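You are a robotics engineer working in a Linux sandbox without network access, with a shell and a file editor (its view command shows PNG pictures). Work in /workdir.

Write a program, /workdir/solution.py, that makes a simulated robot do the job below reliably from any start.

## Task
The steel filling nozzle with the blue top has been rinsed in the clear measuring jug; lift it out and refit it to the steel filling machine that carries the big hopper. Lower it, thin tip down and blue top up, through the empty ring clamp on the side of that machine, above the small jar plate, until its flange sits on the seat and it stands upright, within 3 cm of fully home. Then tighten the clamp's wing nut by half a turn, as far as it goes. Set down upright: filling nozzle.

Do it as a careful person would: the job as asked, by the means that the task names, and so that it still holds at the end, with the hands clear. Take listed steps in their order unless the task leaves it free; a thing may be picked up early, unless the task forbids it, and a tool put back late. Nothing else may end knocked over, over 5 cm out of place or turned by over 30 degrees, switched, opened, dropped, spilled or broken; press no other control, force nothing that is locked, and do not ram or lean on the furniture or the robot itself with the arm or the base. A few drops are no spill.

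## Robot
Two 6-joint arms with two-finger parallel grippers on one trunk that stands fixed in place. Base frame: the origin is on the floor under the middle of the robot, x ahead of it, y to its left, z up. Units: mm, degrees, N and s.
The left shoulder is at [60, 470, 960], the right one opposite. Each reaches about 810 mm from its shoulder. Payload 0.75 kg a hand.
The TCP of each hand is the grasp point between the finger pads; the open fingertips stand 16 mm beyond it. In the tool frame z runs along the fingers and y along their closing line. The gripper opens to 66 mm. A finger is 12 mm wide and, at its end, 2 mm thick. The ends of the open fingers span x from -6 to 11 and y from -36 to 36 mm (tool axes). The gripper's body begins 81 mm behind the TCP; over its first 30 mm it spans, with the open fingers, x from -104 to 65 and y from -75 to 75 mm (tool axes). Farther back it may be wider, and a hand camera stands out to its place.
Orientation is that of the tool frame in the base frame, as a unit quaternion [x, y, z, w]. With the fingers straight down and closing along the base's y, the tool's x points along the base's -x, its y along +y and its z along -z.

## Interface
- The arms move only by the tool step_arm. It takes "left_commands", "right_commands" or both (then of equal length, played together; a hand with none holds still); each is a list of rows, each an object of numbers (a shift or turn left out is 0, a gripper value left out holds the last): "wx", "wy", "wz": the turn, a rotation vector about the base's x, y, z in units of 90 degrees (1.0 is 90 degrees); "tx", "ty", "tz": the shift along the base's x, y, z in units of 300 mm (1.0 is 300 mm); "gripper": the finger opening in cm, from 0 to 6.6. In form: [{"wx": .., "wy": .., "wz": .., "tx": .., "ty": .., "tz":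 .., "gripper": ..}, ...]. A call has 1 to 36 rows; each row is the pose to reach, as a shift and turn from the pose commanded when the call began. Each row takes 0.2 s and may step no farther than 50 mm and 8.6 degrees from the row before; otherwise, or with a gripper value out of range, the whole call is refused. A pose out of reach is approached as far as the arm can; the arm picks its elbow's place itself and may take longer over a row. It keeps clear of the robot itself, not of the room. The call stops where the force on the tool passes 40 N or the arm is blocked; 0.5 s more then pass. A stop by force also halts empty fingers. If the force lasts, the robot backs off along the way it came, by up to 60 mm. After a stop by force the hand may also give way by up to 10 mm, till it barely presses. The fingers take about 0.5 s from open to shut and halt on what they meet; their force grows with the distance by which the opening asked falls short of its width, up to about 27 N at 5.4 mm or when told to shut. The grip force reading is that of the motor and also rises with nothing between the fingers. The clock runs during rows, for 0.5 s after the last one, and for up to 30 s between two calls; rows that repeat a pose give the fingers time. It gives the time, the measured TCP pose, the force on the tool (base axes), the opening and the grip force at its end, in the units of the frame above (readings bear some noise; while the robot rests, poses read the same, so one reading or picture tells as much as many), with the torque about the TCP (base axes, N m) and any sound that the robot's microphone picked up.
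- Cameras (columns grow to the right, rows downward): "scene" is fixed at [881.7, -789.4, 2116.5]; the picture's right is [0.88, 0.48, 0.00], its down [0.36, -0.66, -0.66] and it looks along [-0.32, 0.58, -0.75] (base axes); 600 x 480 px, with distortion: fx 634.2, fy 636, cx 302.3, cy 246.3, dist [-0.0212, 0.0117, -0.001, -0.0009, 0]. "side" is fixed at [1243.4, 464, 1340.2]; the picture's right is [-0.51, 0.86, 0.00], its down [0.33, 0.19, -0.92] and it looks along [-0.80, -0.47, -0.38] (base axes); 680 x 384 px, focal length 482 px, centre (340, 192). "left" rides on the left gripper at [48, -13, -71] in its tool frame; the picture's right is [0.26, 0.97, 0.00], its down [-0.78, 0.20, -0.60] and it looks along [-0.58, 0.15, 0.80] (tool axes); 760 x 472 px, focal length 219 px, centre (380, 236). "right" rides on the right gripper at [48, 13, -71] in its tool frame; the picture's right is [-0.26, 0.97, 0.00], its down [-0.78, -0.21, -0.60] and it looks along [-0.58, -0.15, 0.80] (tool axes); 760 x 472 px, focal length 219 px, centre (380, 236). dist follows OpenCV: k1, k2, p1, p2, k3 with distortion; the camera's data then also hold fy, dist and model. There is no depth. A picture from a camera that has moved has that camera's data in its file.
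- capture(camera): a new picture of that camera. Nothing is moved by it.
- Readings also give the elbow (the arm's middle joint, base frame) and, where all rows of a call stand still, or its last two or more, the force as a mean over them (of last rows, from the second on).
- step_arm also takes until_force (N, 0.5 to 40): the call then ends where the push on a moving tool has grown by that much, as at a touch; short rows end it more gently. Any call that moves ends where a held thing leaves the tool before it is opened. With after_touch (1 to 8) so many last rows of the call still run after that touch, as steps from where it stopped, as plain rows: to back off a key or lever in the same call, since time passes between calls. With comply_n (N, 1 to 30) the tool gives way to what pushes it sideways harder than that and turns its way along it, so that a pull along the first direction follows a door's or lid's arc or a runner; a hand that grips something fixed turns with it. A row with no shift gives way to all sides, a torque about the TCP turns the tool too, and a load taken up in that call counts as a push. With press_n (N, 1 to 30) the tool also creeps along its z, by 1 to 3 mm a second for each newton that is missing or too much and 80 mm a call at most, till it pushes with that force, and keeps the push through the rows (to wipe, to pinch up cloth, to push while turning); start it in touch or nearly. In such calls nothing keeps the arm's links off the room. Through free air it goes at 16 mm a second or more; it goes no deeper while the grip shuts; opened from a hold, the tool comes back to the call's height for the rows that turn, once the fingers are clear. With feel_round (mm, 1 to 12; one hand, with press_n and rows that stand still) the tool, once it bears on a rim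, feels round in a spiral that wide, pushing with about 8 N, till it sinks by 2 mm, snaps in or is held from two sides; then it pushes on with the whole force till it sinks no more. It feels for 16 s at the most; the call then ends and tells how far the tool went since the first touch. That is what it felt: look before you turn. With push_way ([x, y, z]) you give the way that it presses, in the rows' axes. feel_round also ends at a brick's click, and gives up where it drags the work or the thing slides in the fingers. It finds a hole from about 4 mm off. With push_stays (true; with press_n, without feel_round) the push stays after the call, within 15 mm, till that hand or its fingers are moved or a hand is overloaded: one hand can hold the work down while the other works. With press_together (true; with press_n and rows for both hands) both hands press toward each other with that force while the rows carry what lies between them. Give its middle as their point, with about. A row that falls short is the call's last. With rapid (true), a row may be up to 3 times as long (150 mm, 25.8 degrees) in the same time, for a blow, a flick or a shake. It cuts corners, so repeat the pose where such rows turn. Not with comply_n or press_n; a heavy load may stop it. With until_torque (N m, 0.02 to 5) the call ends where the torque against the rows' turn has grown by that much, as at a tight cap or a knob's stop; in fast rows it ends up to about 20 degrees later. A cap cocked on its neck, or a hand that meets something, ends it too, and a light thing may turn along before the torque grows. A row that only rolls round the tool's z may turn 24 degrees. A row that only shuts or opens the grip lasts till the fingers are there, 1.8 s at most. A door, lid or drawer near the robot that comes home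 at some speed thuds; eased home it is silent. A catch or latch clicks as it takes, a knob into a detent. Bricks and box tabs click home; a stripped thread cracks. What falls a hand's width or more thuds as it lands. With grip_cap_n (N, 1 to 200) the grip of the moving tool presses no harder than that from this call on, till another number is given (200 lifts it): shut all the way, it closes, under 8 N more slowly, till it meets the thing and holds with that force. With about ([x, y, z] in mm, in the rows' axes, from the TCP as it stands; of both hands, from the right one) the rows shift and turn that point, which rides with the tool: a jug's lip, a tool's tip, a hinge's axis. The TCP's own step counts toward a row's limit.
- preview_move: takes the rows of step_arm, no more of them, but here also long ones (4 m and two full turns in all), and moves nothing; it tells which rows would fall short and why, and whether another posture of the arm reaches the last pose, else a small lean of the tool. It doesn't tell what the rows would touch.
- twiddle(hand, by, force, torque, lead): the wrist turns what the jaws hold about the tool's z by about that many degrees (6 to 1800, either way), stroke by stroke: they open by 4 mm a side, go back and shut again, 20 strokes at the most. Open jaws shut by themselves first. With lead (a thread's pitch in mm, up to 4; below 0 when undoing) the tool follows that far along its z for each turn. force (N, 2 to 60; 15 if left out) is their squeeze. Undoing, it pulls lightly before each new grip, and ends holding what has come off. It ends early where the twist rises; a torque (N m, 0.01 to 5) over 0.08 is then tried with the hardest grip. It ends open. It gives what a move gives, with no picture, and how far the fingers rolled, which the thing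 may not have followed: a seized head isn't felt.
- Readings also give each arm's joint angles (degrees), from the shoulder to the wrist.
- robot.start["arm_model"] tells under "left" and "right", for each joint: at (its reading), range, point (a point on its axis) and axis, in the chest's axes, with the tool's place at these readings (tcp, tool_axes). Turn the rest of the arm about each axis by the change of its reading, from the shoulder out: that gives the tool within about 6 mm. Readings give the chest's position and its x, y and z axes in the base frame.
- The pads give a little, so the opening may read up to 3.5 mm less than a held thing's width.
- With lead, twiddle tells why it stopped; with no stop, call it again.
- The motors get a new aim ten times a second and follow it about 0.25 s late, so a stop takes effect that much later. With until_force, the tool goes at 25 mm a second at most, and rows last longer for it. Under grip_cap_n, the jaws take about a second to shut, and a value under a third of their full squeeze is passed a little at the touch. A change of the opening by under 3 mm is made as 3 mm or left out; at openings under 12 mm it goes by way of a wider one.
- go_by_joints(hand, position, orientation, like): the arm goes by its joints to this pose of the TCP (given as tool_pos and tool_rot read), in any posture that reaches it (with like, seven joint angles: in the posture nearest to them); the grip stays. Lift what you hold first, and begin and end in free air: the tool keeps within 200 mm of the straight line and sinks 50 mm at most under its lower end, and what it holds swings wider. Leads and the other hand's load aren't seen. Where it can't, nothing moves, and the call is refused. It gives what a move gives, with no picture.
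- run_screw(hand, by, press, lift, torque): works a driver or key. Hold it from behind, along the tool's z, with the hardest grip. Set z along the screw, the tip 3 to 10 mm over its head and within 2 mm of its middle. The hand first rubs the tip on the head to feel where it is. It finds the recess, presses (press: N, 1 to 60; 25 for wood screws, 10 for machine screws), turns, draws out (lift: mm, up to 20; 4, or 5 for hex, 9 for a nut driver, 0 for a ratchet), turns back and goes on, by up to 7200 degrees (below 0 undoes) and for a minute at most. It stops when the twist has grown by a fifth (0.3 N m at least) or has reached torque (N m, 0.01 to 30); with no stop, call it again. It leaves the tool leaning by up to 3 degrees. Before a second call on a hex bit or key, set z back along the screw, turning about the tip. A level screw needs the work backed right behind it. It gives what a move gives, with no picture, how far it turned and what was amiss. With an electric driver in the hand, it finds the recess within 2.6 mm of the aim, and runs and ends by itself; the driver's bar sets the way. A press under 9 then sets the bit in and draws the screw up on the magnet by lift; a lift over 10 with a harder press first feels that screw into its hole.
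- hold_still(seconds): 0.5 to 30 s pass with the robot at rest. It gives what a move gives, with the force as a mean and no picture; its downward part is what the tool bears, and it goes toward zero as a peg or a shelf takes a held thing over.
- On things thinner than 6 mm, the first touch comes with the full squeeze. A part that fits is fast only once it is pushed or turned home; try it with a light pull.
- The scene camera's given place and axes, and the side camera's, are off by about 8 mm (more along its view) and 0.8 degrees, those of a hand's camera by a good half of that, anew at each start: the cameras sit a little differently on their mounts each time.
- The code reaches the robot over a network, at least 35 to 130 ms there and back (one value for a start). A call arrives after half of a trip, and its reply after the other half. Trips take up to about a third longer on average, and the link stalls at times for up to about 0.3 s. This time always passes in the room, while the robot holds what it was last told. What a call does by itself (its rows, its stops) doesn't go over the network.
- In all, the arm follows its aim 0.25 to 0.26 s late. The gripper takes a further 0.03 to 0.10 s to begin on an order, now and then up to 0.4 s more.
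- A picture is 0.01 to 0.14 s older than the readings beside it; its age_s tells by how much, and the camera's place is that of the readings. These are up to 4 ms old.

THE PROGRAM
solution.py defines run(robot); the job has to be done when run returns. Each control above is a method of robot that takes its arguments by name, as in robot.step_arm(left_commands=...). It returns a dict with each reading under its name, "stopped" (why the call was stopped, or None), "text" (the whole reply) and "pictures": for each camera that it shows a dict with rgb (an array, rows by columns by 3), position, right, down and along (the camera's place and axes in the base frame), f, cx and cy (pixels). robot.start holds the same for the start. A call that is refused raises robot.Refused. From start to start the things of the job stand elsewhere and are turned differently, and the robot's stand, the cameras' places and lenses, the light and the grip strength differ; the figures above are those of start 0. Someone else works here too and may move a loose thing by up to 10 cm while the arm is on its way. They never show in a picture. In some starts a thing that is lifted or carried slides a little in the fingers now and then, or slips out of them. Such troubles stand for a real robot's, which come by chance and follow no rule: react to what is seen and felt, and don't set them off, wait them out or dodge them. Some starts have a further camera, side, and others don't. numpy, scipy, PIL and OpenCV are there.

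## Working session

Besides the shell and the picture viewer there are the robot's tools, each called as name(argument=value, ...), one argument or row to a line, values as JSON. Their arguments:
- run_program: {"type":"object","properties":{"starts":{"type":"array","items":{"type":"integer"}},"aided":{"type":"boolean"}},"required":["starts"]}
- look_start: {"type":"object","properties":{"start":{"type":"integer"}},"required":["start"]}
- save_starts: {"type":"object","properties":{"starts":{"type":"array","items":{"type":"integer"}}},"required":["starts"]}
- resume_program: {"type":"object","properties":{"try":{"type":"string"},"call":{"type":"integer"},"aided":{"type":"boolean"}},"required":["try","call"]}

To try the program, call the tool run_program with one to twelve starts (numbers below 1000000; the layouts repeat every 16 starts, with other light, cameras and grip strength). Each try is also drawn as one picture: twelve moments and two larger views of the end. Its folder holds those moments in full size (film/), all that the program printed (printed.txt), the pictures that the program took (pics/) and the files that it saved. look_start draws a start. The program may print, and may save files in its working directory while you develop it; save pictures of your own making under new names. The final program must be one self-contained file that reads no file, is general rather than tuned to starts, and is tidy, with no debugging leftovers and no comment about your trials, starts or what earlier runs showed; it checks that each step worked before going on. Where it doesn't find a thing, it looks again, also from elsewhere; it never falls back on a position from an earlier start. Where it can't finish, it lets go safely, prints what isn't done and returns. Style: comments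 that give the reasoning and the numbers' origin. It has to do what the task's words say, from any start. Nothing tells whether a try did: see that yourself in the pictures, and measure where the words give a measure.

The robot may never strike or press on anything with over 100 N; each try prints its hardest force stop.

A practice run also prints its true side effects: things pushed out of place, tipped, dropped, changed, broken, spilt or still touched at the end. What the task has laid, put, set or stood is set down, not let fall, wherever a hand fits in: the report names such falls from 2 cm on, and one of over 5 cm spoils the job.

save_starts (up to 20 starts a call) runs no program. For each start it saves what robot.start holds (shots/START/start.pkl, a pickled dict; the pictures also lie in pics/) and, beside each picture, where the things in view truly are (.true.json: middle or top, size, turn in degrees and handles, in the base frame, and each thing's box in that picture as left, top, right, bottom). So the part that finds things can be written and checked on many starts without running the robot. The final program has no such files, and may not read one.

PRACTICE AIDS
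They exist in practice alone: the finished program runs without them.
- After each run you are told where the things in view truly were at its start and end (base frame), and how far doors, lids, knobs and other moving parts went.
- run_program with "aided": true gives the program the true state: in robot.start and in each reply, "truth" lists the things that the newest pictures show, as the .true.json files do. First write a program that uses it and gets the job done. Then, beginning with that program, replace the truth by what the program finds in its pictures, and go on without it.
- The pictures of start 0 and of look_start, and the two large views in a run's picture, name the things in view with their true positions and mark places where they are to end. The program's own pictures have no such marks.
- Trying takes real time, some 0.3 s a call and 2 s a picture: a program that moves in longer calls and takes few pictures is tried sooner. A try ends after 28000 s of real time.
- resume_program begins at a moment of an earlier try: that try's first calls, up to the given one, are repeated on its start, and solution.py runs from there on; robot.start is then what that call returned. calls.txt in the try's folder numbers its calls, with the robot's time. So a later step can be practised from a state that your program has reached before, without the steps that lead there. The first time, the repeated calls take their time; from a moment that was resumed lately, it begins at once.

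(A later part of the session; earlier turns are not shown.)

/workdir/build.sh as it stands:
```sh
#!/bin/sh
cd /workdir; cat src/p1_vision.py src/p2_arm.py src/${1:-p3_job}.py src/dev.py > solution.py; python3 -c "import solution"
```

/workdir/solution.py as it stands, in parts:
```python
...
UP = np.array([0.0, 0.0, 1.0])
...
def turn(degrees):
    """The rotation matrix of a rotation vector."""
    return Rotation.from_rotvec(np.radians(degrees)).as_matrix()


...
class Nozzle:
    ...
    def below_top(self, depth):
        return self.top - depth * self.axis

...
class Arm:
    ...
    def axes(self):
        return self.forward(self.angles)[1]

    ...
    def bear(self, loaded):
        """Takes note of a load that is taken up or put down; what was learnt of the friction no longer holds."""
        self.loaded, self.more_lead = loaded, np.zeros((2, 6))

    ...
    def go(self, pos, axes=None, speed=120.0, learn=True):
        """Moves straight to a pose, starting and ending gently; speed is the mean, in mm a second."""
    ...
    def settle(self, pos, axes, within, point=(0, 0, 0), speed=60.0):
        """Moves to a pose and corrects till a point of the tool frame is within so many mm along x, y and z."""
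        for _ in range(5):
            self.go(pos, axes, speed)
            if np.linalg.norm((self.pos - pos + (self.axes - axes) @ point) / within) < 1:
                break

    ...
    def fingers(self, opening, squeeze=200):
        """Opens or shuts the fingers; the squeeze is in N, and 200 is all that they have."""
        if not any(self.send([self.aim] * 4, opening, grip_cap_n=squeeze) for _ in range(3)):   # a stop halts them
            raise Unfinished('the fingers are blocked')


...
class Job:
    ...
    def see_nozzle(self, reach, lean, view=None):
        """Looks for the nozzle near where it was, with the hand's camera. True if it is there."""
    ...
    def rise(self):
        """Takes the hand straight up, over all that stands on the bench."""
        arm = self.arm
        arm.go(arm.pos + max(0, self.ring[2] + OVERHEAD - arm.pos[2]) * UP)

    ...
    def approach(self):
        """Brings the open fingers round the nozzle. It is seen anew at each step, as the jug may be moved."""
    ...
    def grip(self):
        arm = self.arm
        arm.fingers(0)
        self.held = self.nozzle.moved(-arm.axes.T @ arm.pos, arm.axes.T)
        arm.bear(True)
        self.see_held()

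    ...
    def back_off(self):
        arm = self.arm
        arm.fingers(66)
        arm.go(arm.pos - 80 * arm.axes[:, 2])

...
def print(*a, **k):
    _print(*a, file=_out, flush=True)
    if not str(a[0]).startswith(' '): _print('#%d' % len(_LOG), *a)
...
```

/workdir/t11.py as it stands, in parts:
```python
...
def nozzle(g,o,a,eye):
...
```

```bash
cd /workdir; cat > src/x3.py <<'E'

# practice only: topple the nozzle in the jug once, or take it too high, to try the recovery
_pick = Job.pick
_done = []
def _pick2(s):
    if not _done:
        _done.append(1); arm = s.arm
        rng = np.random.default_rng(int(np.asarray(s.robot.start['pictures']['scene']['rgb']).sum()))
        a = rng.uniform(0, 360); mode = MODE(rng)
        s.approach()
        if mode == 'high':
            arm.settle(s.nozzle.below_top(10), arm.axes, 2); s.see_nozzle(60, 35); s.grip()
            print('PRACTICE high grip', s.held.top)
            s.approach = lambda: None; g = s.grip
            def once(): s.grip = g; del s.approach
            s.grip = once
        else:
            arm.settle(s.nozzle.below_top(30), arm.axes, 2); s.see_nozzle(60, 35); s.grip()
            R = turn(8 * (turn(UP * a) @ [0, 1, 0])); tip = s.nozzle.tip
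            arm.go(tip + R @ (arm.pos - tip), R @ arm.axes, 25); print('PRACTICE topple toward', a)
            arm.fingers(66); arm.bear(False); s.held = None
            arm.go(arm.pos + 50 * UP - 30 * arm.axes[:, 2]); s.back_off(); s.rise()
    return _pick(s)
Job.pick = _pick2
MODE = lambda rng: 'high' if rng.random() < 0.3 else 'topple'
E
./build.sh; cat src/x3.py >> solution.py; python3 -c "import solution"
```

```text
(no output)
```

run_program(
  starts=[4,7,10,12,14,1],
  aided=true,
)

```text
start 4: the program ran to its end; ended at 118 s after 76 calls; force stops 0; side effects: none; picture: runs/017_start4/film.png
truly, at the start (base frame, mm): wide filling nozzle middle [375.0, -198.0, 968.0], turned -90.0 degrees; nozzle holder top [650.0, -80.0, 918.0], turned -90.0 degrees; clamp wing nut middle [624.0, -128.0, 1023.0], turned to 180.0 degrees (shut 0.0, open 180.0); lotion jug middle [375.0, -213.0, 920.0], turned -90.0 degrees; filler power switch middle [575.0, 340.0, 955.0], turned to 90.0 degrees (shut 0.0, open 90.0); nozzle clamp middle [633.0, -90.0, 1024.0], turned to 0.0 degrees (shut 0.0, open 40.0); rear clamp half middle [667.0, -90.0, 1024.0], turned to 0.0 degrees (shut 0.0, open 40.0); dose dial middle [575.0, 210.0, 955.0], turned to 120.0 degrees (shut 0.0, open 120.0); fill button middle [575.0, 80.0, 951.0], slid to -0.0 (shut 0.0, open 3.0); open cream jar middle [545.0, -390.0, 868.0], turned -40.0 degrees; seals drawer middle [402.0, -270.0, 738.0], slid to 0.0 (shut 0.0, open 340.0)
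truly, at the end (base frame, mm): wide filling nozzle middle [649.0, -79.0, 1044.0], turned -71.0 degrees; nozzle holder top [650.0, -80.0, 918.0], turned -90.0 degrees; clamp wing nut middle [624.0, -128.0, 1023.0], turned to -0.0 degrees (shut 0.0, open 180.0); nozzle clamp middle [633.0, -90.0, 1024.0], turned to -0.0 degrees (shut 0.0, open 40.0); rear clamp half middle [667.0, -90.0, 1024.0], turned to -0.0 degrees (shut 0.0, open 40.0); lotion jug middle [375.0, -213.0, 920.0], turned -90.0 degrees; fill button middle [575.0, 80.0, 951.0], slid to -0.0 (shut 0.0, open 3.0); purge cup middle [750.0, -190.0, 876.0], turned -90.0 degrees; hopper lid middle [750.0, 75.0, 1282.0], turned -90.0 degrees; open cream jar middle [545.0, -390.0, 868.0], turned -40.0 degrees; filler power switch middle [575.0, 340.0, 955.0], turned to 90.0 degrees (shut 0.0, open 90.0); dose dial middle [575.0, 210.0, 955.0], turned to 120.0 degrees (shut 0.0, open 120.0); fine filling nozzle middle [905.0, 10.0, 974.0], turned -90.0 degrees
truly, parts that move: clamp wing nut turns from 0 (shut) to 180 (open) degrees: 180 at the start, -0 to 180 on the way, -0 at the end; filler power switch turns from 0 (shut) to 90 (open) degrees: 90 at the start, 90 to 90 on the way, 90 at the end; nozzle clamp turns from 0 (shut) to 40 (open) degrees: 0 at the start, 0 to 0.1 on the way, -0 at the end; rear clamp half turns from 0 (shut) to 40 (open) degrees: 0 at the start, 0 to 0.1 on the way, -0 at the end; dose dial turns from 0 (shut) to 120 (open) degrees: 120 at the start, 120 to 120 on the way, 120 at the end; fill button slides from 0 (shut) to 3 (open) mm: -0 at the start, -0 to -0 on the way, -0 at the end; seals drawer slides from 0 (shut) to 340 (open) mm: 0 at the start, 0 to 0 on the way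, 0 at the end; filler piston slides from 0 (shut) to 40 (open) mm: -0 at the start, -0 to -0 on the way, -0 at the end
#14 PRACTICE high grip [ 9.  -0.4  1.4]
#16 stand_up from #14 lean 0.6
#19 stopped ['stopped in row 9 (right hand): the held thing left the tool; the commanded pose is now the']
#22 slid [-0.2 -1.5 -4.2] 1.2 deg tip [ 381.3 -198.3  852.3]
#22 slide_grip from #16 held [32.7 -0.5 -2.6] [-0.8  0.2] lean 0.6
#24 slid [-17.7   0.3  -1.6] 0.5 deg tip [ 380.1 -193.4  852.9]
#26 stand_up from #24 lean 1.4
#30 slid [-0.8 -6.4 -7.2] 2.3 deg tip [ 380.  -193.4  853. ]
#30 slide_grip from #26 held [31.5 -0.6 -7.7] [-0.9 -0.8] lean 1.7
#44 slid [-2.   0.1 -3.5] 1.3 deg tip [ 593.1 -108.3 1058. ]
#74 stroke from #62 (180, np.True_)
#76 Done.
#76 calls 76 real 178 s

start 7: the program ran to its end; ended at 141 s after 92 calls; force stops 0; side effects: none; picture: runs/017_start7/film.png
truly, at the start (base frame, mm): wide filling nozzle middle [475.0, -47.0, 968.0], turned -90.0 degrees; nozzle holder top [750.0, 320.0, 918.0], turned -90.0 degrees; clamp wing nut middle [724.0, 272.0, 1023.0], turned to 180.0 degrees (shut 0.0, open 180.0); lotion jug middle [475.0, -62.0, 920.0], turned -90.0 degrees
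truly, at the end (base frame, mm): wide filling nozzle middle [749.0, 319.0, 1044.0], turned -67.0 degrees; nozzle holder top [750.0, 320.0, 918.0], turned -90.0 degrees; clamp wing nut middle [723.0, 272.0, 1023.0], turned to -0.0 degrees (shut 0.0, open 180.0); nozzle clamp middle [732.0, 310.0, 1024.0], turned to 0.3 degrees (shut 0.0, open 40.0); rear clamp half middle [768.0, 310.0, 1024.0], turned to 0.3 degrees (shut 0.0, open 40.0); fill button middle [675.0, 480.0, 951.0], slid to -0.0 (shut 0.0, open 3.0); purge cup middle [850.0, 210.0, 876.0], turned -90.0 degrees; hopper lid middle [850.0, 475.0, 1282.0], turned -90.0 degrees; open cream jar middle [645.0, 10.0, 868.0], turned -40.0 degrees; dose dial middle [675.0, 610.0, 955.0], turned to 120.0 degrees (shut 0.0, open 120.0); lotion jug middle [472.0, -62.0, 920.0], turned -90.0 degrees; seals drawer middle [502.0, 130.0, 738.0], slid to 0.0 (shut 0.0, open 340.0); fine filling nozzle middle [1005.0, 410.0, 974.0], turned -90.0 degrees; open cream jar middle [660.0, -75.0, 868.0], turned -15.0 degrees
truly, parts that move: clamp wing nut turns from 0 (shut) to 180 (open) degrees: 180 at the start, -0 to 180 on the way, -0 at the end; nozzle clamp turns from 0 (shut) to 40 (open) degrees: 0 at the start, 0 to 0.3 on the way, 0.3 at the end; rear clamp half turns from 0 (shut) to 40 (open) degrees: 0 at the start, 0 to 0.3 on the way, 0.3 at the end; fill button slides from 0 (shut) to 3 (open) mm: -0 at the start, -0 to -0 on the way, -0 at the end; dose dial turns from 0 (shut) to 120 (open) degrees: 120 at the start, 120 to 120 on the way, 120 at the end; seals drawer slides from 0 (shut) to 340 (open) mm: 0 at the start, 0 to 0 on the way, 0 at the end; filler piston slides from 0 (shut) to 40 (open)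 mm: -0 at the start, -0 to -0 on the way, -0 at the end
#16 PRACTICE topple toward 2.8730866240753894
#23 nozzle moved [ 75.7   7.  -25.6] lean 29
#34 slid [-4.5  0.8 -9.3] 7.8 deg tip [497.9 -54.3 857.2]
#36 nozzle not seen
#36 stand_up from #31 lean 1.0
#40 slide_grip from #36 held [39.  -0.9 -3.9] [-0.4 -2.4] lean 2.6
#52 slid [-4.9  0.2 -3.6] 1.2 deg tip [ 478.8  -45.3 1015.4]
#90 stroke from #75 (180, np.True_)
#92 Done.
#92 calls 92 real 230 s

start 10: the program ran to its end; ended at 178 s after 111 calls; force stops 0; side effects: none; picture: runs/017_start10/film.png
truly, at the start (base frame, mm): wide filling nozzle middle [375.0, -39.0, 968.0], turned -90.0 degrees; nozzle holder top [650.0, 120.0, 918.0], turned -90.0 degrees; clamp wing nut middle [624.0, 72.0, 1023.0], turned to 180.0 degrees (shut 0.0, open 180.0); lotion jug middle [375.0, -54.0, 920.0], turned -90.0 degrees; jar cap middle [545.0, -475.0, 886.0], turned -50.0 degrees; jar cap middle [555.0, -390.0, 886.0], turned -90.0 degrees; filled cream jar middle [545.0, -475.0, 868.0], turned -50.0 degrees; filled cream jar middle [555.0, -390.0, 868.0], turned -90.0 degrees; nozzle clamp middle [633.0, 110.0, 1024.0], turned to 0.0 degrees (shut 0.0, open 40.0); fill button middle [575.0, 280.0, 951.0], slid to -0.0 (shut 0.0, open 3.0); jar puck middle [580.0, -625.0, 892.0], turned -87.0 degrees; rear clamp half middle [667.0, 110.0, 1024.0], turned to 0.0 degrees (shut 0.0, open 40.0); open cream jar middle [560.0, -275.0, 868.0], turned -15.0 degrees
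truly, at the end (base frame, mm): wide filling nozzle middle [649.0, 119.0, 1044.0], turned 127.0 degrees; nozzle holder top [650.0, 120.0, 918.0], turned -90.0 degrees; clamp wing nut middle [624.0, 72.0, 1023.0], turned to -0.0 degrees (shut 0.0, open 180.0); nozzle clamp middle [633.0, 110.0, 1024.0], turned to -0.0 degrees (shut 0.0, open 40.0); rear clamp half middle [667.0, 110.0, 1024.0], turned to -0.0 degrees (shut 0.0, open 40.0); lotion jug middle [371.0, -40.0, 920.0], turned -81.0 degrees; fill button middle [575.0, 280.0, 951.0], slid to -0.0 (shut 0.0, open 3.0); purge cup middle [750.0, 10.0, 876.0], turned -90.0 degrees; hopper lid middle [750.0, 275.0, 1282.0], turned -90.0 degrees; open cream jar middle [545.0, -190.0, 868.0], turned -40.0 degrees; jar cap middle [545.0, -475.0, 886.0], turned -50.0 degrees; dose dial middle [575.0, 410.0, 955.0], turned to 120.0 degrees (shut 0.0, open 120.0); jar cap middle [555.0, -390.0, 886.0], turned -90.0 degrees; filled cream jar middle [545.0, -475.0, 868.0], turned -50.0 degrees; filled cream jar middle [555.0, -390.0, 868.0], turned -90.0 degrees; fine filling nozzle middle [905.0, 210.0, 974.0], turned -90.0 degrees
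truly, parts that move: clamp wing nut turns from 0 (shut) to 180 (open) degrees: 180 at the start, -0 to 180 on the way, -0 at the end; nozzle clamp turns from 0 (shut) to 40 (open) degrees: 0 at the start, 0 to 0.5 on the way, -0 at the end; fill button slides from 0 (shut) to 3 (open) mm: -0 at the start, -0 to -0 on the way, -0 at the end; rear clamp half turns from 0 (shut) to 40 (open) degrees: 0 at the start, 0 to 0.5 on the way, -0 at the end; dose dial turns from 0 (shut) to 120 (open) degrees: 120 at the start, 120 to 120 on the way, 120 at the end; seals drawer slides from 0 (shut) to 340 (open) mm: 0 at the start, 0 to 0 on the way, 0 at the end; filler piston slides from 0 (shut) to 40 (open) mm: -0 at the start, -0 to -0 on the way, -0 at the end
#17 PRACTICE topple toward 120.21622042993897
#24 nozzle moved [-81.   35.8 -27.7] lean 30
#31 slid [1.6 3.3 1.5] 1.1 deg tip [408.1 -20.9 854.1]
#34 slid [-17.   -0.1  -3.5] 16.5 deg tip [421.2 -62.5 857.8]
#36 nozzle not seen
#36 stand_up from #31 lean 1.2
#41 slid [  0.7   6.7 -16.5] 10.0 deg tip [390.7 -41.8 851.9]
#41 slide_grip from #36 held [ 37.5   1.5 -16.6] [ 1.7 -9. ] lean 9.9
#46 stand_up from #41 lean 1.3
#50 slid [  1.1   4.2 -15.5] 4.5 deg tip [368.7 -45.7 854.9]
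#50 slide_grip from #46 held [ 38.3   0.8 -12.6] [ 0.6 -3.4] lean 3.5
#66 slid [-2.2 -0.1 -6.2] 1.9 deg tip [ 646.3  117.2 1052.8]
#78 nozzle not seen
#80 nozzle not seen
#82 nozzle not seen
#98 stroke from #86 (170, False)
#109 stroke from #98 (180, np.True_)
#111 Done.
#111 calls 111 real 249 s

start 12: the program ran to its end; ended at 145 s after 97 calls; force stops 0; side effects: none; picture: runs/017_start12/film.png
truly, at the start (base frame, mm): wide filling nozzle middle [414.0, 20.0, 968.0], turned -90.0 degrees; nozzle holder top [650.0, 220.0, 918.0], turned -90.0 degrees; clamp wing nut middle [624.0, 172.0, 1023.0], turned to 180.0 degrees (shut 0.0, open 180.0); lotion jug middle [414.0, 5.0, 920.0], turned -90.0 degrees; nozzle clamp middle [633.0, 210.0, 1024.0], turned to 0.0 degrees (shut 0.0, open 40.0); jar cap middle [545.0, -375.0, 886.0], turned -50.0 degrees; fill button middle [575.0, 380.0, 951.0], slid to -0.0 (shut 0.0, open 3.0); filled cream jar middle [545.0, -375.0, 868.0], turned -50.0 degrees; rear clamp half middle [667.0, 210.0, 1024.0], turned to 0.0 degrees (shut 0.0, open 40.0); jar puck middle [580.0, -525.0, 892.0], turned -87.0 degrees; jar cap middle [555.0, -290.0, 886.0], turned -90.0 degrees; filled cream jar middle [555.0, -290.0, 868.0], turned -90.0 degrees; packing drawer middle [402.0, -530.0, 738.0], slid to 0.0 (shut 0.0, open 340.0)
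truly, at the end (base frame, mm): wide filling nozzle middle [649.0, 221.0, 1044.0], turned -63.0 degrees; nozzle holder top [650.0, 220.0, 918.0], turned -90.0 degrees; clamp wing nut middle [622.0, 173.0, 1023.0], turned to -0.0 degrees (shut 0.0, open 180.0); nozzle clamp middle [632.0, 211.0, 1024.0], turned to 1.1 degrees (shut 0.0, open 40.0); rear clamp half middle [668.0, 211.0, 1024.0], turned to 1.1 degrees (shut 0.0, open 40.0); fill button middle [575.0, 380.0, 951.0], slid to -0.0 (shut 0.0, open 3.0); lotion jug middle [411.0, 6.0, 920.0], turned -89.0 degrees; purge cup middle [750.0, 110.0, 876.0], turned -90.0 degrees; hopper lid middle [750.0, 375.0, 1282.0], turned -90.0 degrees; open cream jar middle [545.0, -90.0, 868.0], turned -40.0 degrees; dose dial middle [575.0, 510.0, 955.0], turned to 120.0 degrees (shut 0.0, open 120.0); jar cap middle [545.0, -375.0, 886.0], turned -50.0 degrees; filled cream jar middle [545.0, -375.0, 868.0], turned -50.0 degrees; jar puck middle [580.0, -525.0, 892.0], turned -87.0 degrees; jar cap middle [555.0, -290.0, 886.0], turned -90.0 degrees; fine filling nozzle middle [905.0, 310.0, 974.0], turned -90.0 degrees
truly, parts that move: clamp wing nut turns from 0 (shut) to 180 (open) degrees: 180 at the start, -0 to 180 on the way, -0 at the end; nozzle clamp turns from 0 (shut) to 40 (open) degrees: 0 at the start, 0 to 1.1 on the way, 1.1 at the end; fill button slides from 0 (shut) to 3 (open) mm: -0 at the start, -0 to -0 on the way, -0 at the end; rear clamp half turns from 0 (shut) to 40 (open) degrees: 0 at the start, 0 to 1.1 on the way, 1.1 at the end; packing drawer slides from 0 (shut) to 340 (open) mm: 0 at the start, 0 to 0 on the way, 0 at the end; dose dial turns from 0 (shut) to 120 (open) degrees: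 120 at the start, 120 to 120 on the way, 120 at the end; filler piston slides from 0 (shut) to 40 (open) mm: -0 at the start, -0 to -0 on the way, -0 at the end
#15 slid [ 1.7 -2.3  1.3] 1.0 deg tip [403.8  15.4 846.6]
#16 PRACTICE topple toward 345.26082425823205
#23 nozzle moved [ 76.   -8.  -27.3] lean 30
#33 slid [ 0.9 -2.8 -1.6] 1.1 deg tip [369.9  19.9 853. ]
#36 slid [-10.9   0.8  17.9] 10.9 deg tip [375.4  18.9 851.5]
#38 slid [-0.3  0.   4. ] 7.7 deg tip [377.   21.  851.3]
#38 stand_up from #33 lean 7.1
#42 slid [  4.    3.8 -17.9] 4.8 deg tip [377.2  21.  852.1]
#42 slide_grip from #38 held [33.5 -0.2 10.8] [-0.4  3. ] lean 2.4
#65 lower_to from #63 CAUGHT [-2.4  2.4 -6.2]
#67 slid [-7.   0.1 -0.1] 0.5 deg tip [ 642.3  220.3 1057.5]
#95 stroke from #83 (180, np.True_)
#97 Done.
#97 calls 97 real 301 s

start 14: the program ran to its end; ended at 133 s after 88 calls; force stops 0; side effects: none; picture: runs/017_start14/film.png
truly, at the start (base frame, mm): wide filling nozzle middle [375.0, -622.0, 968.0], turned -90.0 degrees; nozzle holder top [650.0, -480.0, 918.0], turned -90.0 degrees; clamp wing nut middle [624.0, -528.0, 1023.0], turned to 180.0 degrees (shut 0.0, open 180.0); lotion jug middle [375.0, -637.0, 920.0], turned -90.0 degrees; nozzle clamp middle [633.0, -490.0, 1024.0], turned to 0.0 degrees (shut 0.0, open 40.0); fill button middle [575.0, -320.0, 951.0], slid to -0.0 (shut 0.0, open 3.0); rear clamp half middle [667.0, -490.0, 1024.0], turned to 0.0 degrees (shut 0.0, open 40.0); dose dial middle [575.0, -190.0, 955.0], turned to 120.0 degrees (shut 0.0, open 120.0)
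truly, at the end (base frame, mm): wide filling nozzle middle [650.0, -481.0, 1044.0], turned -43.0 degrees; nozzle holder top [650.0, -480.0, 918.0], turned -90.0 degrees; clamp wing nut middle [624.0, -528.0, 1023.0], turned to -0.0 degrees (shut 0.0, open 180.0); nozzle clamp middle [633.0, -490.0, 1024.0], turned to 0.0 degrees (shut 0.0, open 40.0); rear clamp half middle [667.0, -490.0, 1024.0], turned to 0.0 degrees (shut 0.0, open 40.0); lotion jug middle [375.0, -636.0, 920.0], turned -90.0 degrees; fill button middle [575.0, -320.0, 951.0], slid to -0.0 (shut 0.0, open 3.0); purge cup middle [750.0, -590.0, 876.0], turned -90.0 degrees; hopper lid middle [750.0, -325.0, 1282.0], turned -90.0 degrees; open cream jar middle [545.0, -790.0, 868.0], turned -40.0 degrees; dose dial middle [575.0, -190.0, 955.0], turned to 120.0 degrees (shut 0.0, open 120.0); fine filling nozzle middle [905.0, -390.0, 974.0], turned -90.0 degrees; open cream jar middle [560.0, -875.0, 868.0], turned -15.0 degrees
truly, parts that move: clamp wing nut turns from 0 (shut) to 180 (open) degrees: 180 at the start, -0 to 180 on the way, -0 at the end; nozzle clamp turns from 0 (shut) to 40 (open) degrees: 0 at the start, 0 to 0.1 on the way, 0 at the end; fill button slides from 0 (shut) to 3 (open) mm: -0 at the start, -0 to -0 on the way, -0 at the end; rear clamp half turns from 0 (shut) to 40 (open) degrees: 0 at the start, 0 to 0.1 on the way, 0 at the end; dose dial turns from 0 (shut) to 120 (open) degrees: 120 at the start, 120 to 120 on the way, 120 at the end; filler piston slides from 0 (shut) to 40 (open) mm: -0 at the start, -0 to -0 on the way, -0 at the end
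#15 PRACTICE topple toward 83.07989445995065
#22 nozzle moved [ 30.4  73.8 -28.5] lean 31
#32 slid [-10.4  -1.3   4. ] 3.0 deg tip [ 366.8 -634.9  853.7]
#34 stand_up from #29 lean 0.5
#36 slid [-11.6  -0.3  -2.2] 0.4 deg tip [ 366.3 -627.1  856.1]
#38 stand_up from #36 lean 1.2
#42 slid [ -1.3   3.1 -16.7] 4.2 deg tip [ 370.2 -628.5  855.4]
#42 slide_grip from #38 held [ 33.8  -0.2 -12.3] [ 0.2 -2.4] lean 3.2
#86 stroke from #74 (180, np.True_)
#88 Done.
#88 calls 88 real 200 s

start 1: the program ran to its end; ended at 172 s after 108 calls; force stops 0; side effects: none; picture: runs/017_start1/film.png
truly, at the start (base frame, mm): wide filling nozzle middle [469.0, -30.0, 968.0], turned -90.0 degrees; nozzle holder top [700.0, 170.0, 918.0], turned -90.0 degrees; clamp wing nut middle [674.0, 122.0, 1023.0], turned to 180.0 degrees (shut 0.0, open 180.0); lotion jug middle [469.0, -45.0, 920.0], turned -90.0 degrees; jar cap middle [595.0, -425.0, 886.0], turned -50.0 degrees; nozzle clamp middle [683.0, 160.0, 1024.0], turned to 0.0 degrees (shut 0.0, open 40.0); fill button middle [625.0, 330.0, 951.0], slid to -0.0 (shut 0.0, open 3.0); filled cream jar middle [595.0, -425.0, 868.0], turned -50.0 degrees; jar cap middle [605.0, -340.0, 886.0], turned -90.0 degrees; rear clamp half middle [717.0, 160.0, 1024.0], turned to 0.0 degrees (shut 0.0, open 40.0); jar puck middle [630.0, -575.0, 892.0], turned -87.0 degrees; filled cream jar middle [605.0, -340.0, 868.0], turned -90.0 degrees
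truly, at the end (base frame, mm): wide filling nozzle middle [699.0, 171.0, 1044.0], turned -111.0 degrees; nozzle holder top [700.0, 170.0, 918.0], turned -90.0 degrees; clamp wing nut middle [673.0, 122.0, 1023.0], turned to -0.0 degrees (shut 0.0, open 180.0); nozzle clamp middle [682.0, 160.0, 1024.0], turned to 0.5 degrees (shut 0.0, open 40.0); rear clamp half middle [718.0, 160.0, 1024.0], turned to 0.5 degrees (shut 0.0, open 40.0); fill button middle [625.0, 330.0, 951.0], slid to -0.0 (shut 0.0, open 3.0); lotion jug middle [467.0, -60.0, 920.0], turned -107.0 degrees; purge cup middle [800.0, 60.0, 876.0], turned -90.0 degrees; hopper lid middle [800.0, 325.0, 1282.0], turned -90.0 degrees; open cream jar middle [595.0, -140.0, 868.0], turned -40.0 degrees; dose dial middle [625.0, 460.0, 955.0], turned to 120.0 degrees (shut 0.0, open 120.0); jar cap middle [595.0, -425.0, 886.0], turned -50.0 degrees; seals drawer middle [452.0, -20.0, 738.0], slid to 0.0 (shut 0.0, open 340.0); fine filling nozzle middle [955.0, 260.0, 974.0], turned -90.0 degrees; filled cream jar middle [595.0, -425.0, 868.0], turned -50.0 degrees; open cream jar middle [610.0, -225.0, 868.0], turned -15.0 degrees
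truly, parts that move: clamp wing nut turns from 0 (shut) to 180 (open) degrees: 180 at the start, -0 to 180 on the way, -0 at the end; nozzle clamp turns from 0 (shut) to 40 (open) degrees: 0 at the start, 0 to 0.5 on the way, 0.5 at the end; fill button slides from 0 (shut) to 3 (open) mm: -0 at the start, -0 to -0 on the way, -0 at the end; rear clamp half turns from 0 (shut) to 40 (open) degrees: 0 at the start, 0 to 0.5 on the way, 0.5 at the end; dose dial turns from 0 (shut) to 120 (open) degrees: 120 at the start, 120 to 120 on the way, 120 at the end; filler piston slides from 0 (shut) to 40 (open) mm: -0 at the start, -0 to -0 on the way, -0 at the end; seals drawer slides from 0 (shut) to 340 (open) mm: 0 at the start, 0 to 0 on the way, 0 at the end; filler power switch turns from 0 (shut) to 90 (open) degrees: 90 at the start, 90 to 90 on the way, 90 at the end
#17 PRACTICE topple toward 205.3746798007034
#24 nozzle moved [-73.1 -26.4 -26.3] lean 26
#31 slid [ 3.4 -7.4  0.1] 11.7 deg tip [518.5 -53.7 855. ]
#36 slid [ 2.  -0.2  0.6] 2.0 deg tip [469.7 -26.8 856.4]
#36 stand_up from #31 lean 1.6
#39 stopped ['stopped in row 6 (left hand): the held thing left the tool; the commanded pose is now the ']
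#44 slid [ -2.6   2.6 -14.4] 8.1 deg tip [484.7 -36.7 854.3]
#44 slide_grip from #36 held [32.  -0.2 -6.2] [-0.7 -6.3] lean 6.9
#97 stroke from #82 (170, False)
#106 stroke from #97 (180, np.True_)
#108 Done.
#108 calls 108 real 246 s
```

```bash
cd /workdir; show(){ grep -v "look derr" runs/$1/dev.txt | sed -n "/  #$2 /,/  #$3 /p" | sed "s/\[(.clamp.*'lotion', \(\[[^]]*\]\).*/jug \1/; s/dq \[[^]]*\]//" | cut -c1-150; }; echo == 4; show 017_start4 15 31; echo == 10; show 017_start10 25 51; echo == 1;  show 017_start1 25 45
```

```text
== 4
  #15 t24 go [ 378.1 -199.4 1069.9] err [ 1.  -0.9  3.8] [ 0.4  0.3 -0. ]  +++--+ F[3 2 5] w25.2/25
      truth [374.0, -198.0, 968.0] tilt 1 [852.0, 1084.0] jug [375.0, -213.0, 920.0]
     nozzle [ 381.8 -199.6 1083.8] [ 0.5 -0.4] 0.59 lean range 5
     nozzle [ 381.8 -199.6 1083.8] [ 0.5 -0.4] 0.59 lean range 35
stand_up from #14 lean 0.6
  #17 fingers (0, 4) [ 378.3 -200.2 1074. ] F[ 1 -1  4] w25.8/5
  #19 swing right [ 65.6   2.1 130.2  70.5 -72.1 138. ] [ 380.2 -197.5 1053.7] F[ 0  3 -1] w23.9/4
  #19 t29 go [ 379.8 -198.  1041.9] err [ 0.3  0.6 11.8] [ 1.3 -0.8  0. ]  -----+ F[ 0  3 -1] w23.9/4
stopped ['stopped in row 9 (right hand): the held thing left the tool; the commanded pose is now the']
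  #20 t32 go [ 379.8 -198.  1041.9] err [ 0.8 -0.3  9.3] [ 1.1 -0.8  0.1]  -++--+ F[-1  0  7] w23.7/3
  #21 fingers (0,) [ 380.7 -198.2 1051. ] F[ 1  0 10] w23.3/24
      truth [373.0, -197.0, 968.0] tilt 1 [852.0, 1084.0] jug [375.0, -213.0, 920.0]
     nozzle [ 378.8 -198.4 1084.3] [-0.6 -0. ] 0.68 lean range 5
slid [-0.2 -1.5 -4.2] 1.2 deg tip [ 381.3 -198.3  852.3]
slide_grip from #16 held [32.7 -0.5 -2.6] [-0.8  0.2] lean 0.6
  #23 t36 go [ 382.7 -200.5 1063.2] err [-0.4  0.1  4.9] [ 1.2  0.1 -0.2]  ---++- F[-1 -2 -9] w24.8/25
      truth [373.0, -196.0, 968.0] tilt 2 [851.0, 1085.0] jug [375.0, -213.0, 920.0]
     nozzle [ 378.9 -200.5 1084.8] [-0.3 -1.7] 0.60 lean range 5
     nozzle [ 377.9 -200.6 1085.9] [3.6 0.1] 0.41 lean range 35
slid [-17.7   0.3  -1.6] 0.5 deg tip [ 380.1 -193.4  852.9]
  #25 t38 go [ 384.1 -200.6 1063.9] err [-0.8  0.4  4.7] [ 1.5 -0.2  0.1]  -++-+- F[-2 -1  4] w24.8/26
      truth [373.0, -196.0, 968.0] tilt 2 [851.0, 1085.0] jug [375.0, -213.0, 920.0]
     nozzle [ 379.5 -199.6 1084.5] [-0.1 -1.4] 0.61 lean range 5
     nozzle [ 379.5 -199.6 1084.5] [-0.1 -1.4] 0.61 lean range 35
stand_up from #24 lean 1.4
  #27 fingers (0, 4) [ 383.5 -200.3 1068.1] F[-3 -1  4] w25.0/6
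  #28 t42 go [ 379.9 -193.9 1042.6] err [ 0.7  0.5 10. ] [ 0.9 -0.7  0.2]  +++--+ F[2 1 9] w22.9/4
  #29 fingers (0,) [ 380.3 -193.5 1052.4] F[1 0 8] w22.5/24
      truth [370.0, -193.0, 968.0] tilt 2 [851.0, 1085.0] jug [375.0, -213.0, 920.0]
     nozzle [ 372.9 -192.6 1084.9] [-1.7  0.2] 0.60 lean range 5
     nozzle [ 372.9 -192.6 1084.9] [-1.7  0.2] 0.60 lean range 35
slid [-0.8 -6.4 -7.2] 2.3 deg tip [ 380.  -193.4  853. ]
slide_grip from #26 held [31.5 -0.6 -7.7] [-0.9 -0.8] lean 1.7
  #31 t46 go [ 387.2 -200.4 1064.3] err [-0.2  0.7  1.1] [ 0.7  0.2 -0.3]  ---++- F[ -1   1 -14] w22.5/24
== 10
  #25 swing left [ 90.5  18.8  78.   91.2 -84.2  97. ] [ 256.2  -12.5 1163.1] F[  1 -21   2] w66.1/0
  #26 t42 go [ 254.4   -2.2 1020.6] err [ 0.  -0.3 -0.8] [0.  0.1 0.4]  +++--+ F[ 1 -3  5] w66.1/0
      truth [352.0, -13.0, 955.0] tilt 30 [839.0, 1072.0] jug [370.0, -36.0, 920.0]
     nozzle [ 293.7   -6.9 1054.6] [-28.5   3.5] 0.70 lean range 5
  #28 t44 go [ 314.5   -9.4 1018.3] err [-0.3 -0.5 -0.4] [-0.2  0.4  0. ]  -+--+- F[-3 14  2] w66.1/0
      truth [352.0, -13.0, 955.0] tilt 30 [839.0, 1072.0] jug [370.0, -36.0, 920.0]
     nozzle [ 293.5   -6.7 1054.6] [-28.4   3.5] 0.65 lean range 5
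     nozzle [ 293.5   -6.7 1054.6] [-28.4   3.5] 0.65 lean range 35
  #30 fingers (0,) [ 314.6  -11.2 1018.7] F[-2 12  3] w25.5/30
      truth [352.0, -16.0, 955.0] tilt 30 [839.0, 1072.0] jug [370.0, -36.0, 920.0]
     nozzle [ 292.7  -11.4 1055.1] [-28.5   2.3] 0.50 lean range 5
     nozzle [ 292.   -11.2 1056. ] [-28.6   2.3] 0.49 lean range 35
slid [1.6 3.3 1.5] 1.1 deg tip [408.1 -20.9 854.1]
  #32 t48 go [ 312.5  -12.5 1025.5] err [1.7 0.1 8.2] [-1.3  0.6  0.2]  ---++- F[ 1  1 -4] w23.1/23
  #33 t52 go [ 371.9  -38.1 1047.4] err [0.8 3.1 3.6] [ 0.2 -0.3  0. ]  -+-+-- F[-6 23 -4] w23.1/30
      truth [379.0, -36.0, 968.0] tilt 8 [848.0, 1087.0] jug [370.0, -37.0, 920.0]
     nozzle [ 359.6  -36.3 1087.7] [-3.5  0.4] 0.34 lean range 5
     nozzle [ 360.   -36.6 1080.1] [-15.1   6.4] 0.47 lean range 35
slid [-17.   -0.1  -3.5] 16.5 deg tip [421.2 -62.5 857.8]
  #35 t57 go [ 375.7  -35.4 1046.4] err [-3.3 -3.6  3.2] [-1.2 -0.2 -0. ]  -+-+-- F[-10  26  -9] w23.1/30
      truth [378.0, -37.0, 968.0] tilt 8 [848.0, 1087.0] jug [370.0, -37.0, 920.0]
     nozzle [ 359.4  -40.4 1082.5] [-2.6 -3.2] 0.37 lean range 5
     nozzle [ 359.7  -39.9 1080.9] [13.3 -1.2] 0.45 lean range 35
nozzle not seen
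stand_up from #31 lean 1.2
  #37 fingers (0, 4) [ 372.7  -38.1 1049. ] F[-11  27  -8] w23.8/5
  #39 t70 go [ 370.8  -46.6 1039.2] err [-0.7 -1.3  5.6] [-0.1 -0.3 -0.1]  +++--+ F[ 0 -3  8] w23.8/6
  #40 fingers (0,) [ 370.2  -46.5 1044.3] F[-1  9  7] w22.0/30
      truth [374.0, -44.0, 967.0] tilt 10 [847.0, 1087.0] jug [371.0, -40.0, 920.0]
     nozzle [ 370.5  -42.1 1081.1] [-0.7  1.4] 0.32 lean range 5
     nozzle [ 351.3  -49.2 1080.4] [-9.7 -1.8] 0.56 lean range 35
slid [  0.7   6.7 -16.5] 10.0 deg tip [390.7 -41.8 851.9]
slide_grip from #36 held [ 37.5   1.5 -16.6] [ 1.7 -9. ] lean 9.9
  #42 t73 go [ 368.4  -48.  1051.2] err [-0.   0.3 -0.6] [-0.5  0.8 -0. ]  +--++- F[  0   0 -13] w21.7/30
  #43 t75 go [ 383.8  -38.8 1050.2] err [-1.6 -0.3 -0.4] [-0.2  0.4  0.1]  ---++- F[ -1  -1 -12] w21.7/29
      truth [373.0, -40.0, 973.0] tilt 1 [856.0, 1090.0] jug [371.0, -40.0, 920.0]
     nozzle [ 370.4  -39.7 1088.4] [0.2 1. ] 0.56 lean range 5
     nozzle [ 370.4  -39.7 1088.4] [0.2 1. ] 0.56 lean range 35
  #45 t77 go [ 383.9  -38.6 1038.3] err [-0.4 -0.4  9.8] [-1.  -0.3  0. ]  -++-++ F[ 0 -3  8] w21.7/30
      truth [373.0, -40.0, 971.0] tilt 1 [854.0, 1088.0] jug [371.0, -40.0, 920.0]
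     nozzle [ 371.7  -40.  1086.6] [ 2.1 -0.1] 0.44 lean range 5
     nozzle [ 371.8  -39.9 1086.3] [0.8 1.1] 0.58 lean range 35
stand_up from #41 lean 1.3
  #47 fingers (0, 4) [ 384.9  -38.3 1047.6] F[ 0 -3  8] w22.0/4
  #48 t82 go [ 368.6  -44.4 1044.4] err [0.9 0.8 4.9] [-0.5  0.2  0.2]  +++--+ F[0 2 5] w22.0/4
  #49 fingers (0,) [ 369.   -43.6 1049.2] F[1 2 5] w21.7/29
      truth [364.0, -44.0, 971.0] tilt 3 [853.0, 1089.0] jug [371.0, -40.0, 920.0]
     nozzle [ 354.3  -45.6 1086.4] [-3.5  0. ] 0.67 lean range 5
slid [  1.1   4.2 -15.5] 4.5 deg tip [368.7 -45.7 854.9]
slide_grip from #46 held [ 38.3   0.8 -12.6] [ 0.6 -3.4] lean 3.5
  #51 t86 go [ 383.7  -39.4 1055.9] err [-0.6 -0.   0.4] [-0.6  0.7  0.2]  --+++- F[  5 -25  -8] w21.7/29
== 1
  #25 swing left [ 78.1  30.7  61.4  87.3 -71.3  97.6] [ 364.4  -47.2 1178.6] F[ 1 -3  5] w66.0/0
  #26 t42 go [ 362.2  -47.8 1017.9] err [-1.1  0.2  0.4] [0.1 0.1 0.3]  +++--+ F[0 2 5] w66.0/0
      truth [453.0, -38.0, 955.0] tilt 30 [838.0, 1072.0] jug [468.0, -45.0, 920.0]
     nozzle [ 400.8  -49.2 1056.4] [-23.2   2.1] 0.40 lean range 5
     nozzle [ 405.2  -50.6 1055.2] [-27.2  -8.9] 0.71 lean range 35
  #28 t45 go [ 425.1  -44.  1018.9] err [-0.1 -0.2 -0.9] [-0.1  0.2  0.3]  -+--+- F[-7 19  2] w66.0/0
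      truth [453.0, -38.0, 955.0] tilt 30 [838.0, 1072.0] jug [468.0, -45.0, 920.0]
     nozzle [ 405.3  -50.3 1055.3] [-27.6  -8.8] 0.69 lean range 5
  #30 fingers (0,) [ 427.2  -44.2 1018.3] F[-4 14  3] w25.9/33
      truth [454.0, -52.0, 956.0] tilt 29 [841.0, 1071.0] jug [467.0, -60.0, 920.0]
     nozzle [ 404.4  -43.1 1056.8] [-27.2  -8. ] 0.32 lean range 5
     nozzle [ 404.4  -42.  1056.7] [-28.2   2.9] 0.62 lean range 35
slid [ 3.4 -7.4  0.1] 11.7 deg tip [518.5 -53.7 855. ]
  #32 t49 go [ 425.5  -43.5 1024.9] err [ 0.7  0.4 -0.4] [-0.6  1.1  0.3]  ---++- F[  2  -6 -12] w25.9/33
  #33 t52 go [ 474.1  -25.3 1046.8] err [-0.4  0.4 -4. ] [0.2 0.6 0.2]  -+-+-- F[-12  25  -8] w25.7/33
      truth [466.0, -29.0, 971.0] tilt 1 [854.0, 1087.0] jug [467.0, -60.0, 920.0]
     nozzle [ 473.9  -24.7 1087.7] [0.9 0.2] 0.57 lean range 5
     nozzle [ 473.9  -24.7 1087.7] [0.9 0.2] 0.57 lean range 35
  #35 t54 go [ 474.2  -25.3 1034.9] err [ 0.3 -0.4  7.6] [-0.6 -0.5 -0.1]  -++-++ F[ 3 -7  8] w25.7/33
      truth [468.0, -29.0, 971.0] tilt 2 [854.0, 1087.0] jug [467.0, -60.0, 920.0]
     nozzle [ 476.1  -25.3 1086.9] [1.6 0.5] 0.56 lean range 5
     nozzle [ 475.9  -25.1 1088.3] [1.5 0.4] 0.56 lean range 35
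slid [ 2.  -0.2  0.6] 2.0 deg tip [469.7 -26.8 856.4]
stand_up from #31 lean 1.6
  #37 fingers (0, 4) [ 474.   -26.4 1042.4] F[-2  2  4] w26.0/5
  #39 swing left [ 63.9  36.3  58.  115.1 -57.8  86.6] [ 473.5  -25.3 1051.6] F[ 3 -6  3] w23.6/6
  #39 t59 go [ 469.7  -26.8 1046.4] err [3.9 1.4 5.3] [-2.7 24.8  1. ]  +----+ F[ 3 -6  3] w23.6/6
stopped ['stopped in row 6 (left hand): the held thing left the tool; the commanded pose is now the ']
  #42 t76 go [ 469.7  -26.8 1046.4] err [-2.3 -0.9  7.4] [-1.3 -0.  -0.3]  +++--+ F[-4 10  4] w23.6/6
  #43 fingers (0,) [ 467.3  -27.8 1053.7] F[-3  1  5] w23.2/32
      truth [468.0, -33.0, 970.0] tilt 7 [851.0, 1088.0] jug [467.0, -60.0, 920.0]
     nozzle [ 459.5  -25.3 1084.6] [-6.2  2.8] 0.66 lean range 5
slid [ -2.6   2.6 -14.4] 8.1 deg tip [484.7 -36.7 854.3]
slide_grip from #36 held [32.  -0.2 -6.2] [-0.7 -6.3] lean 6.9
  #45 t80 go [ 477.9  -26.2 1064.3] err [-0.8 -0.2 -0.2] [-0.4  0.7  0. ]  ---++- F[  2  -7 -12] w23.2/32
```

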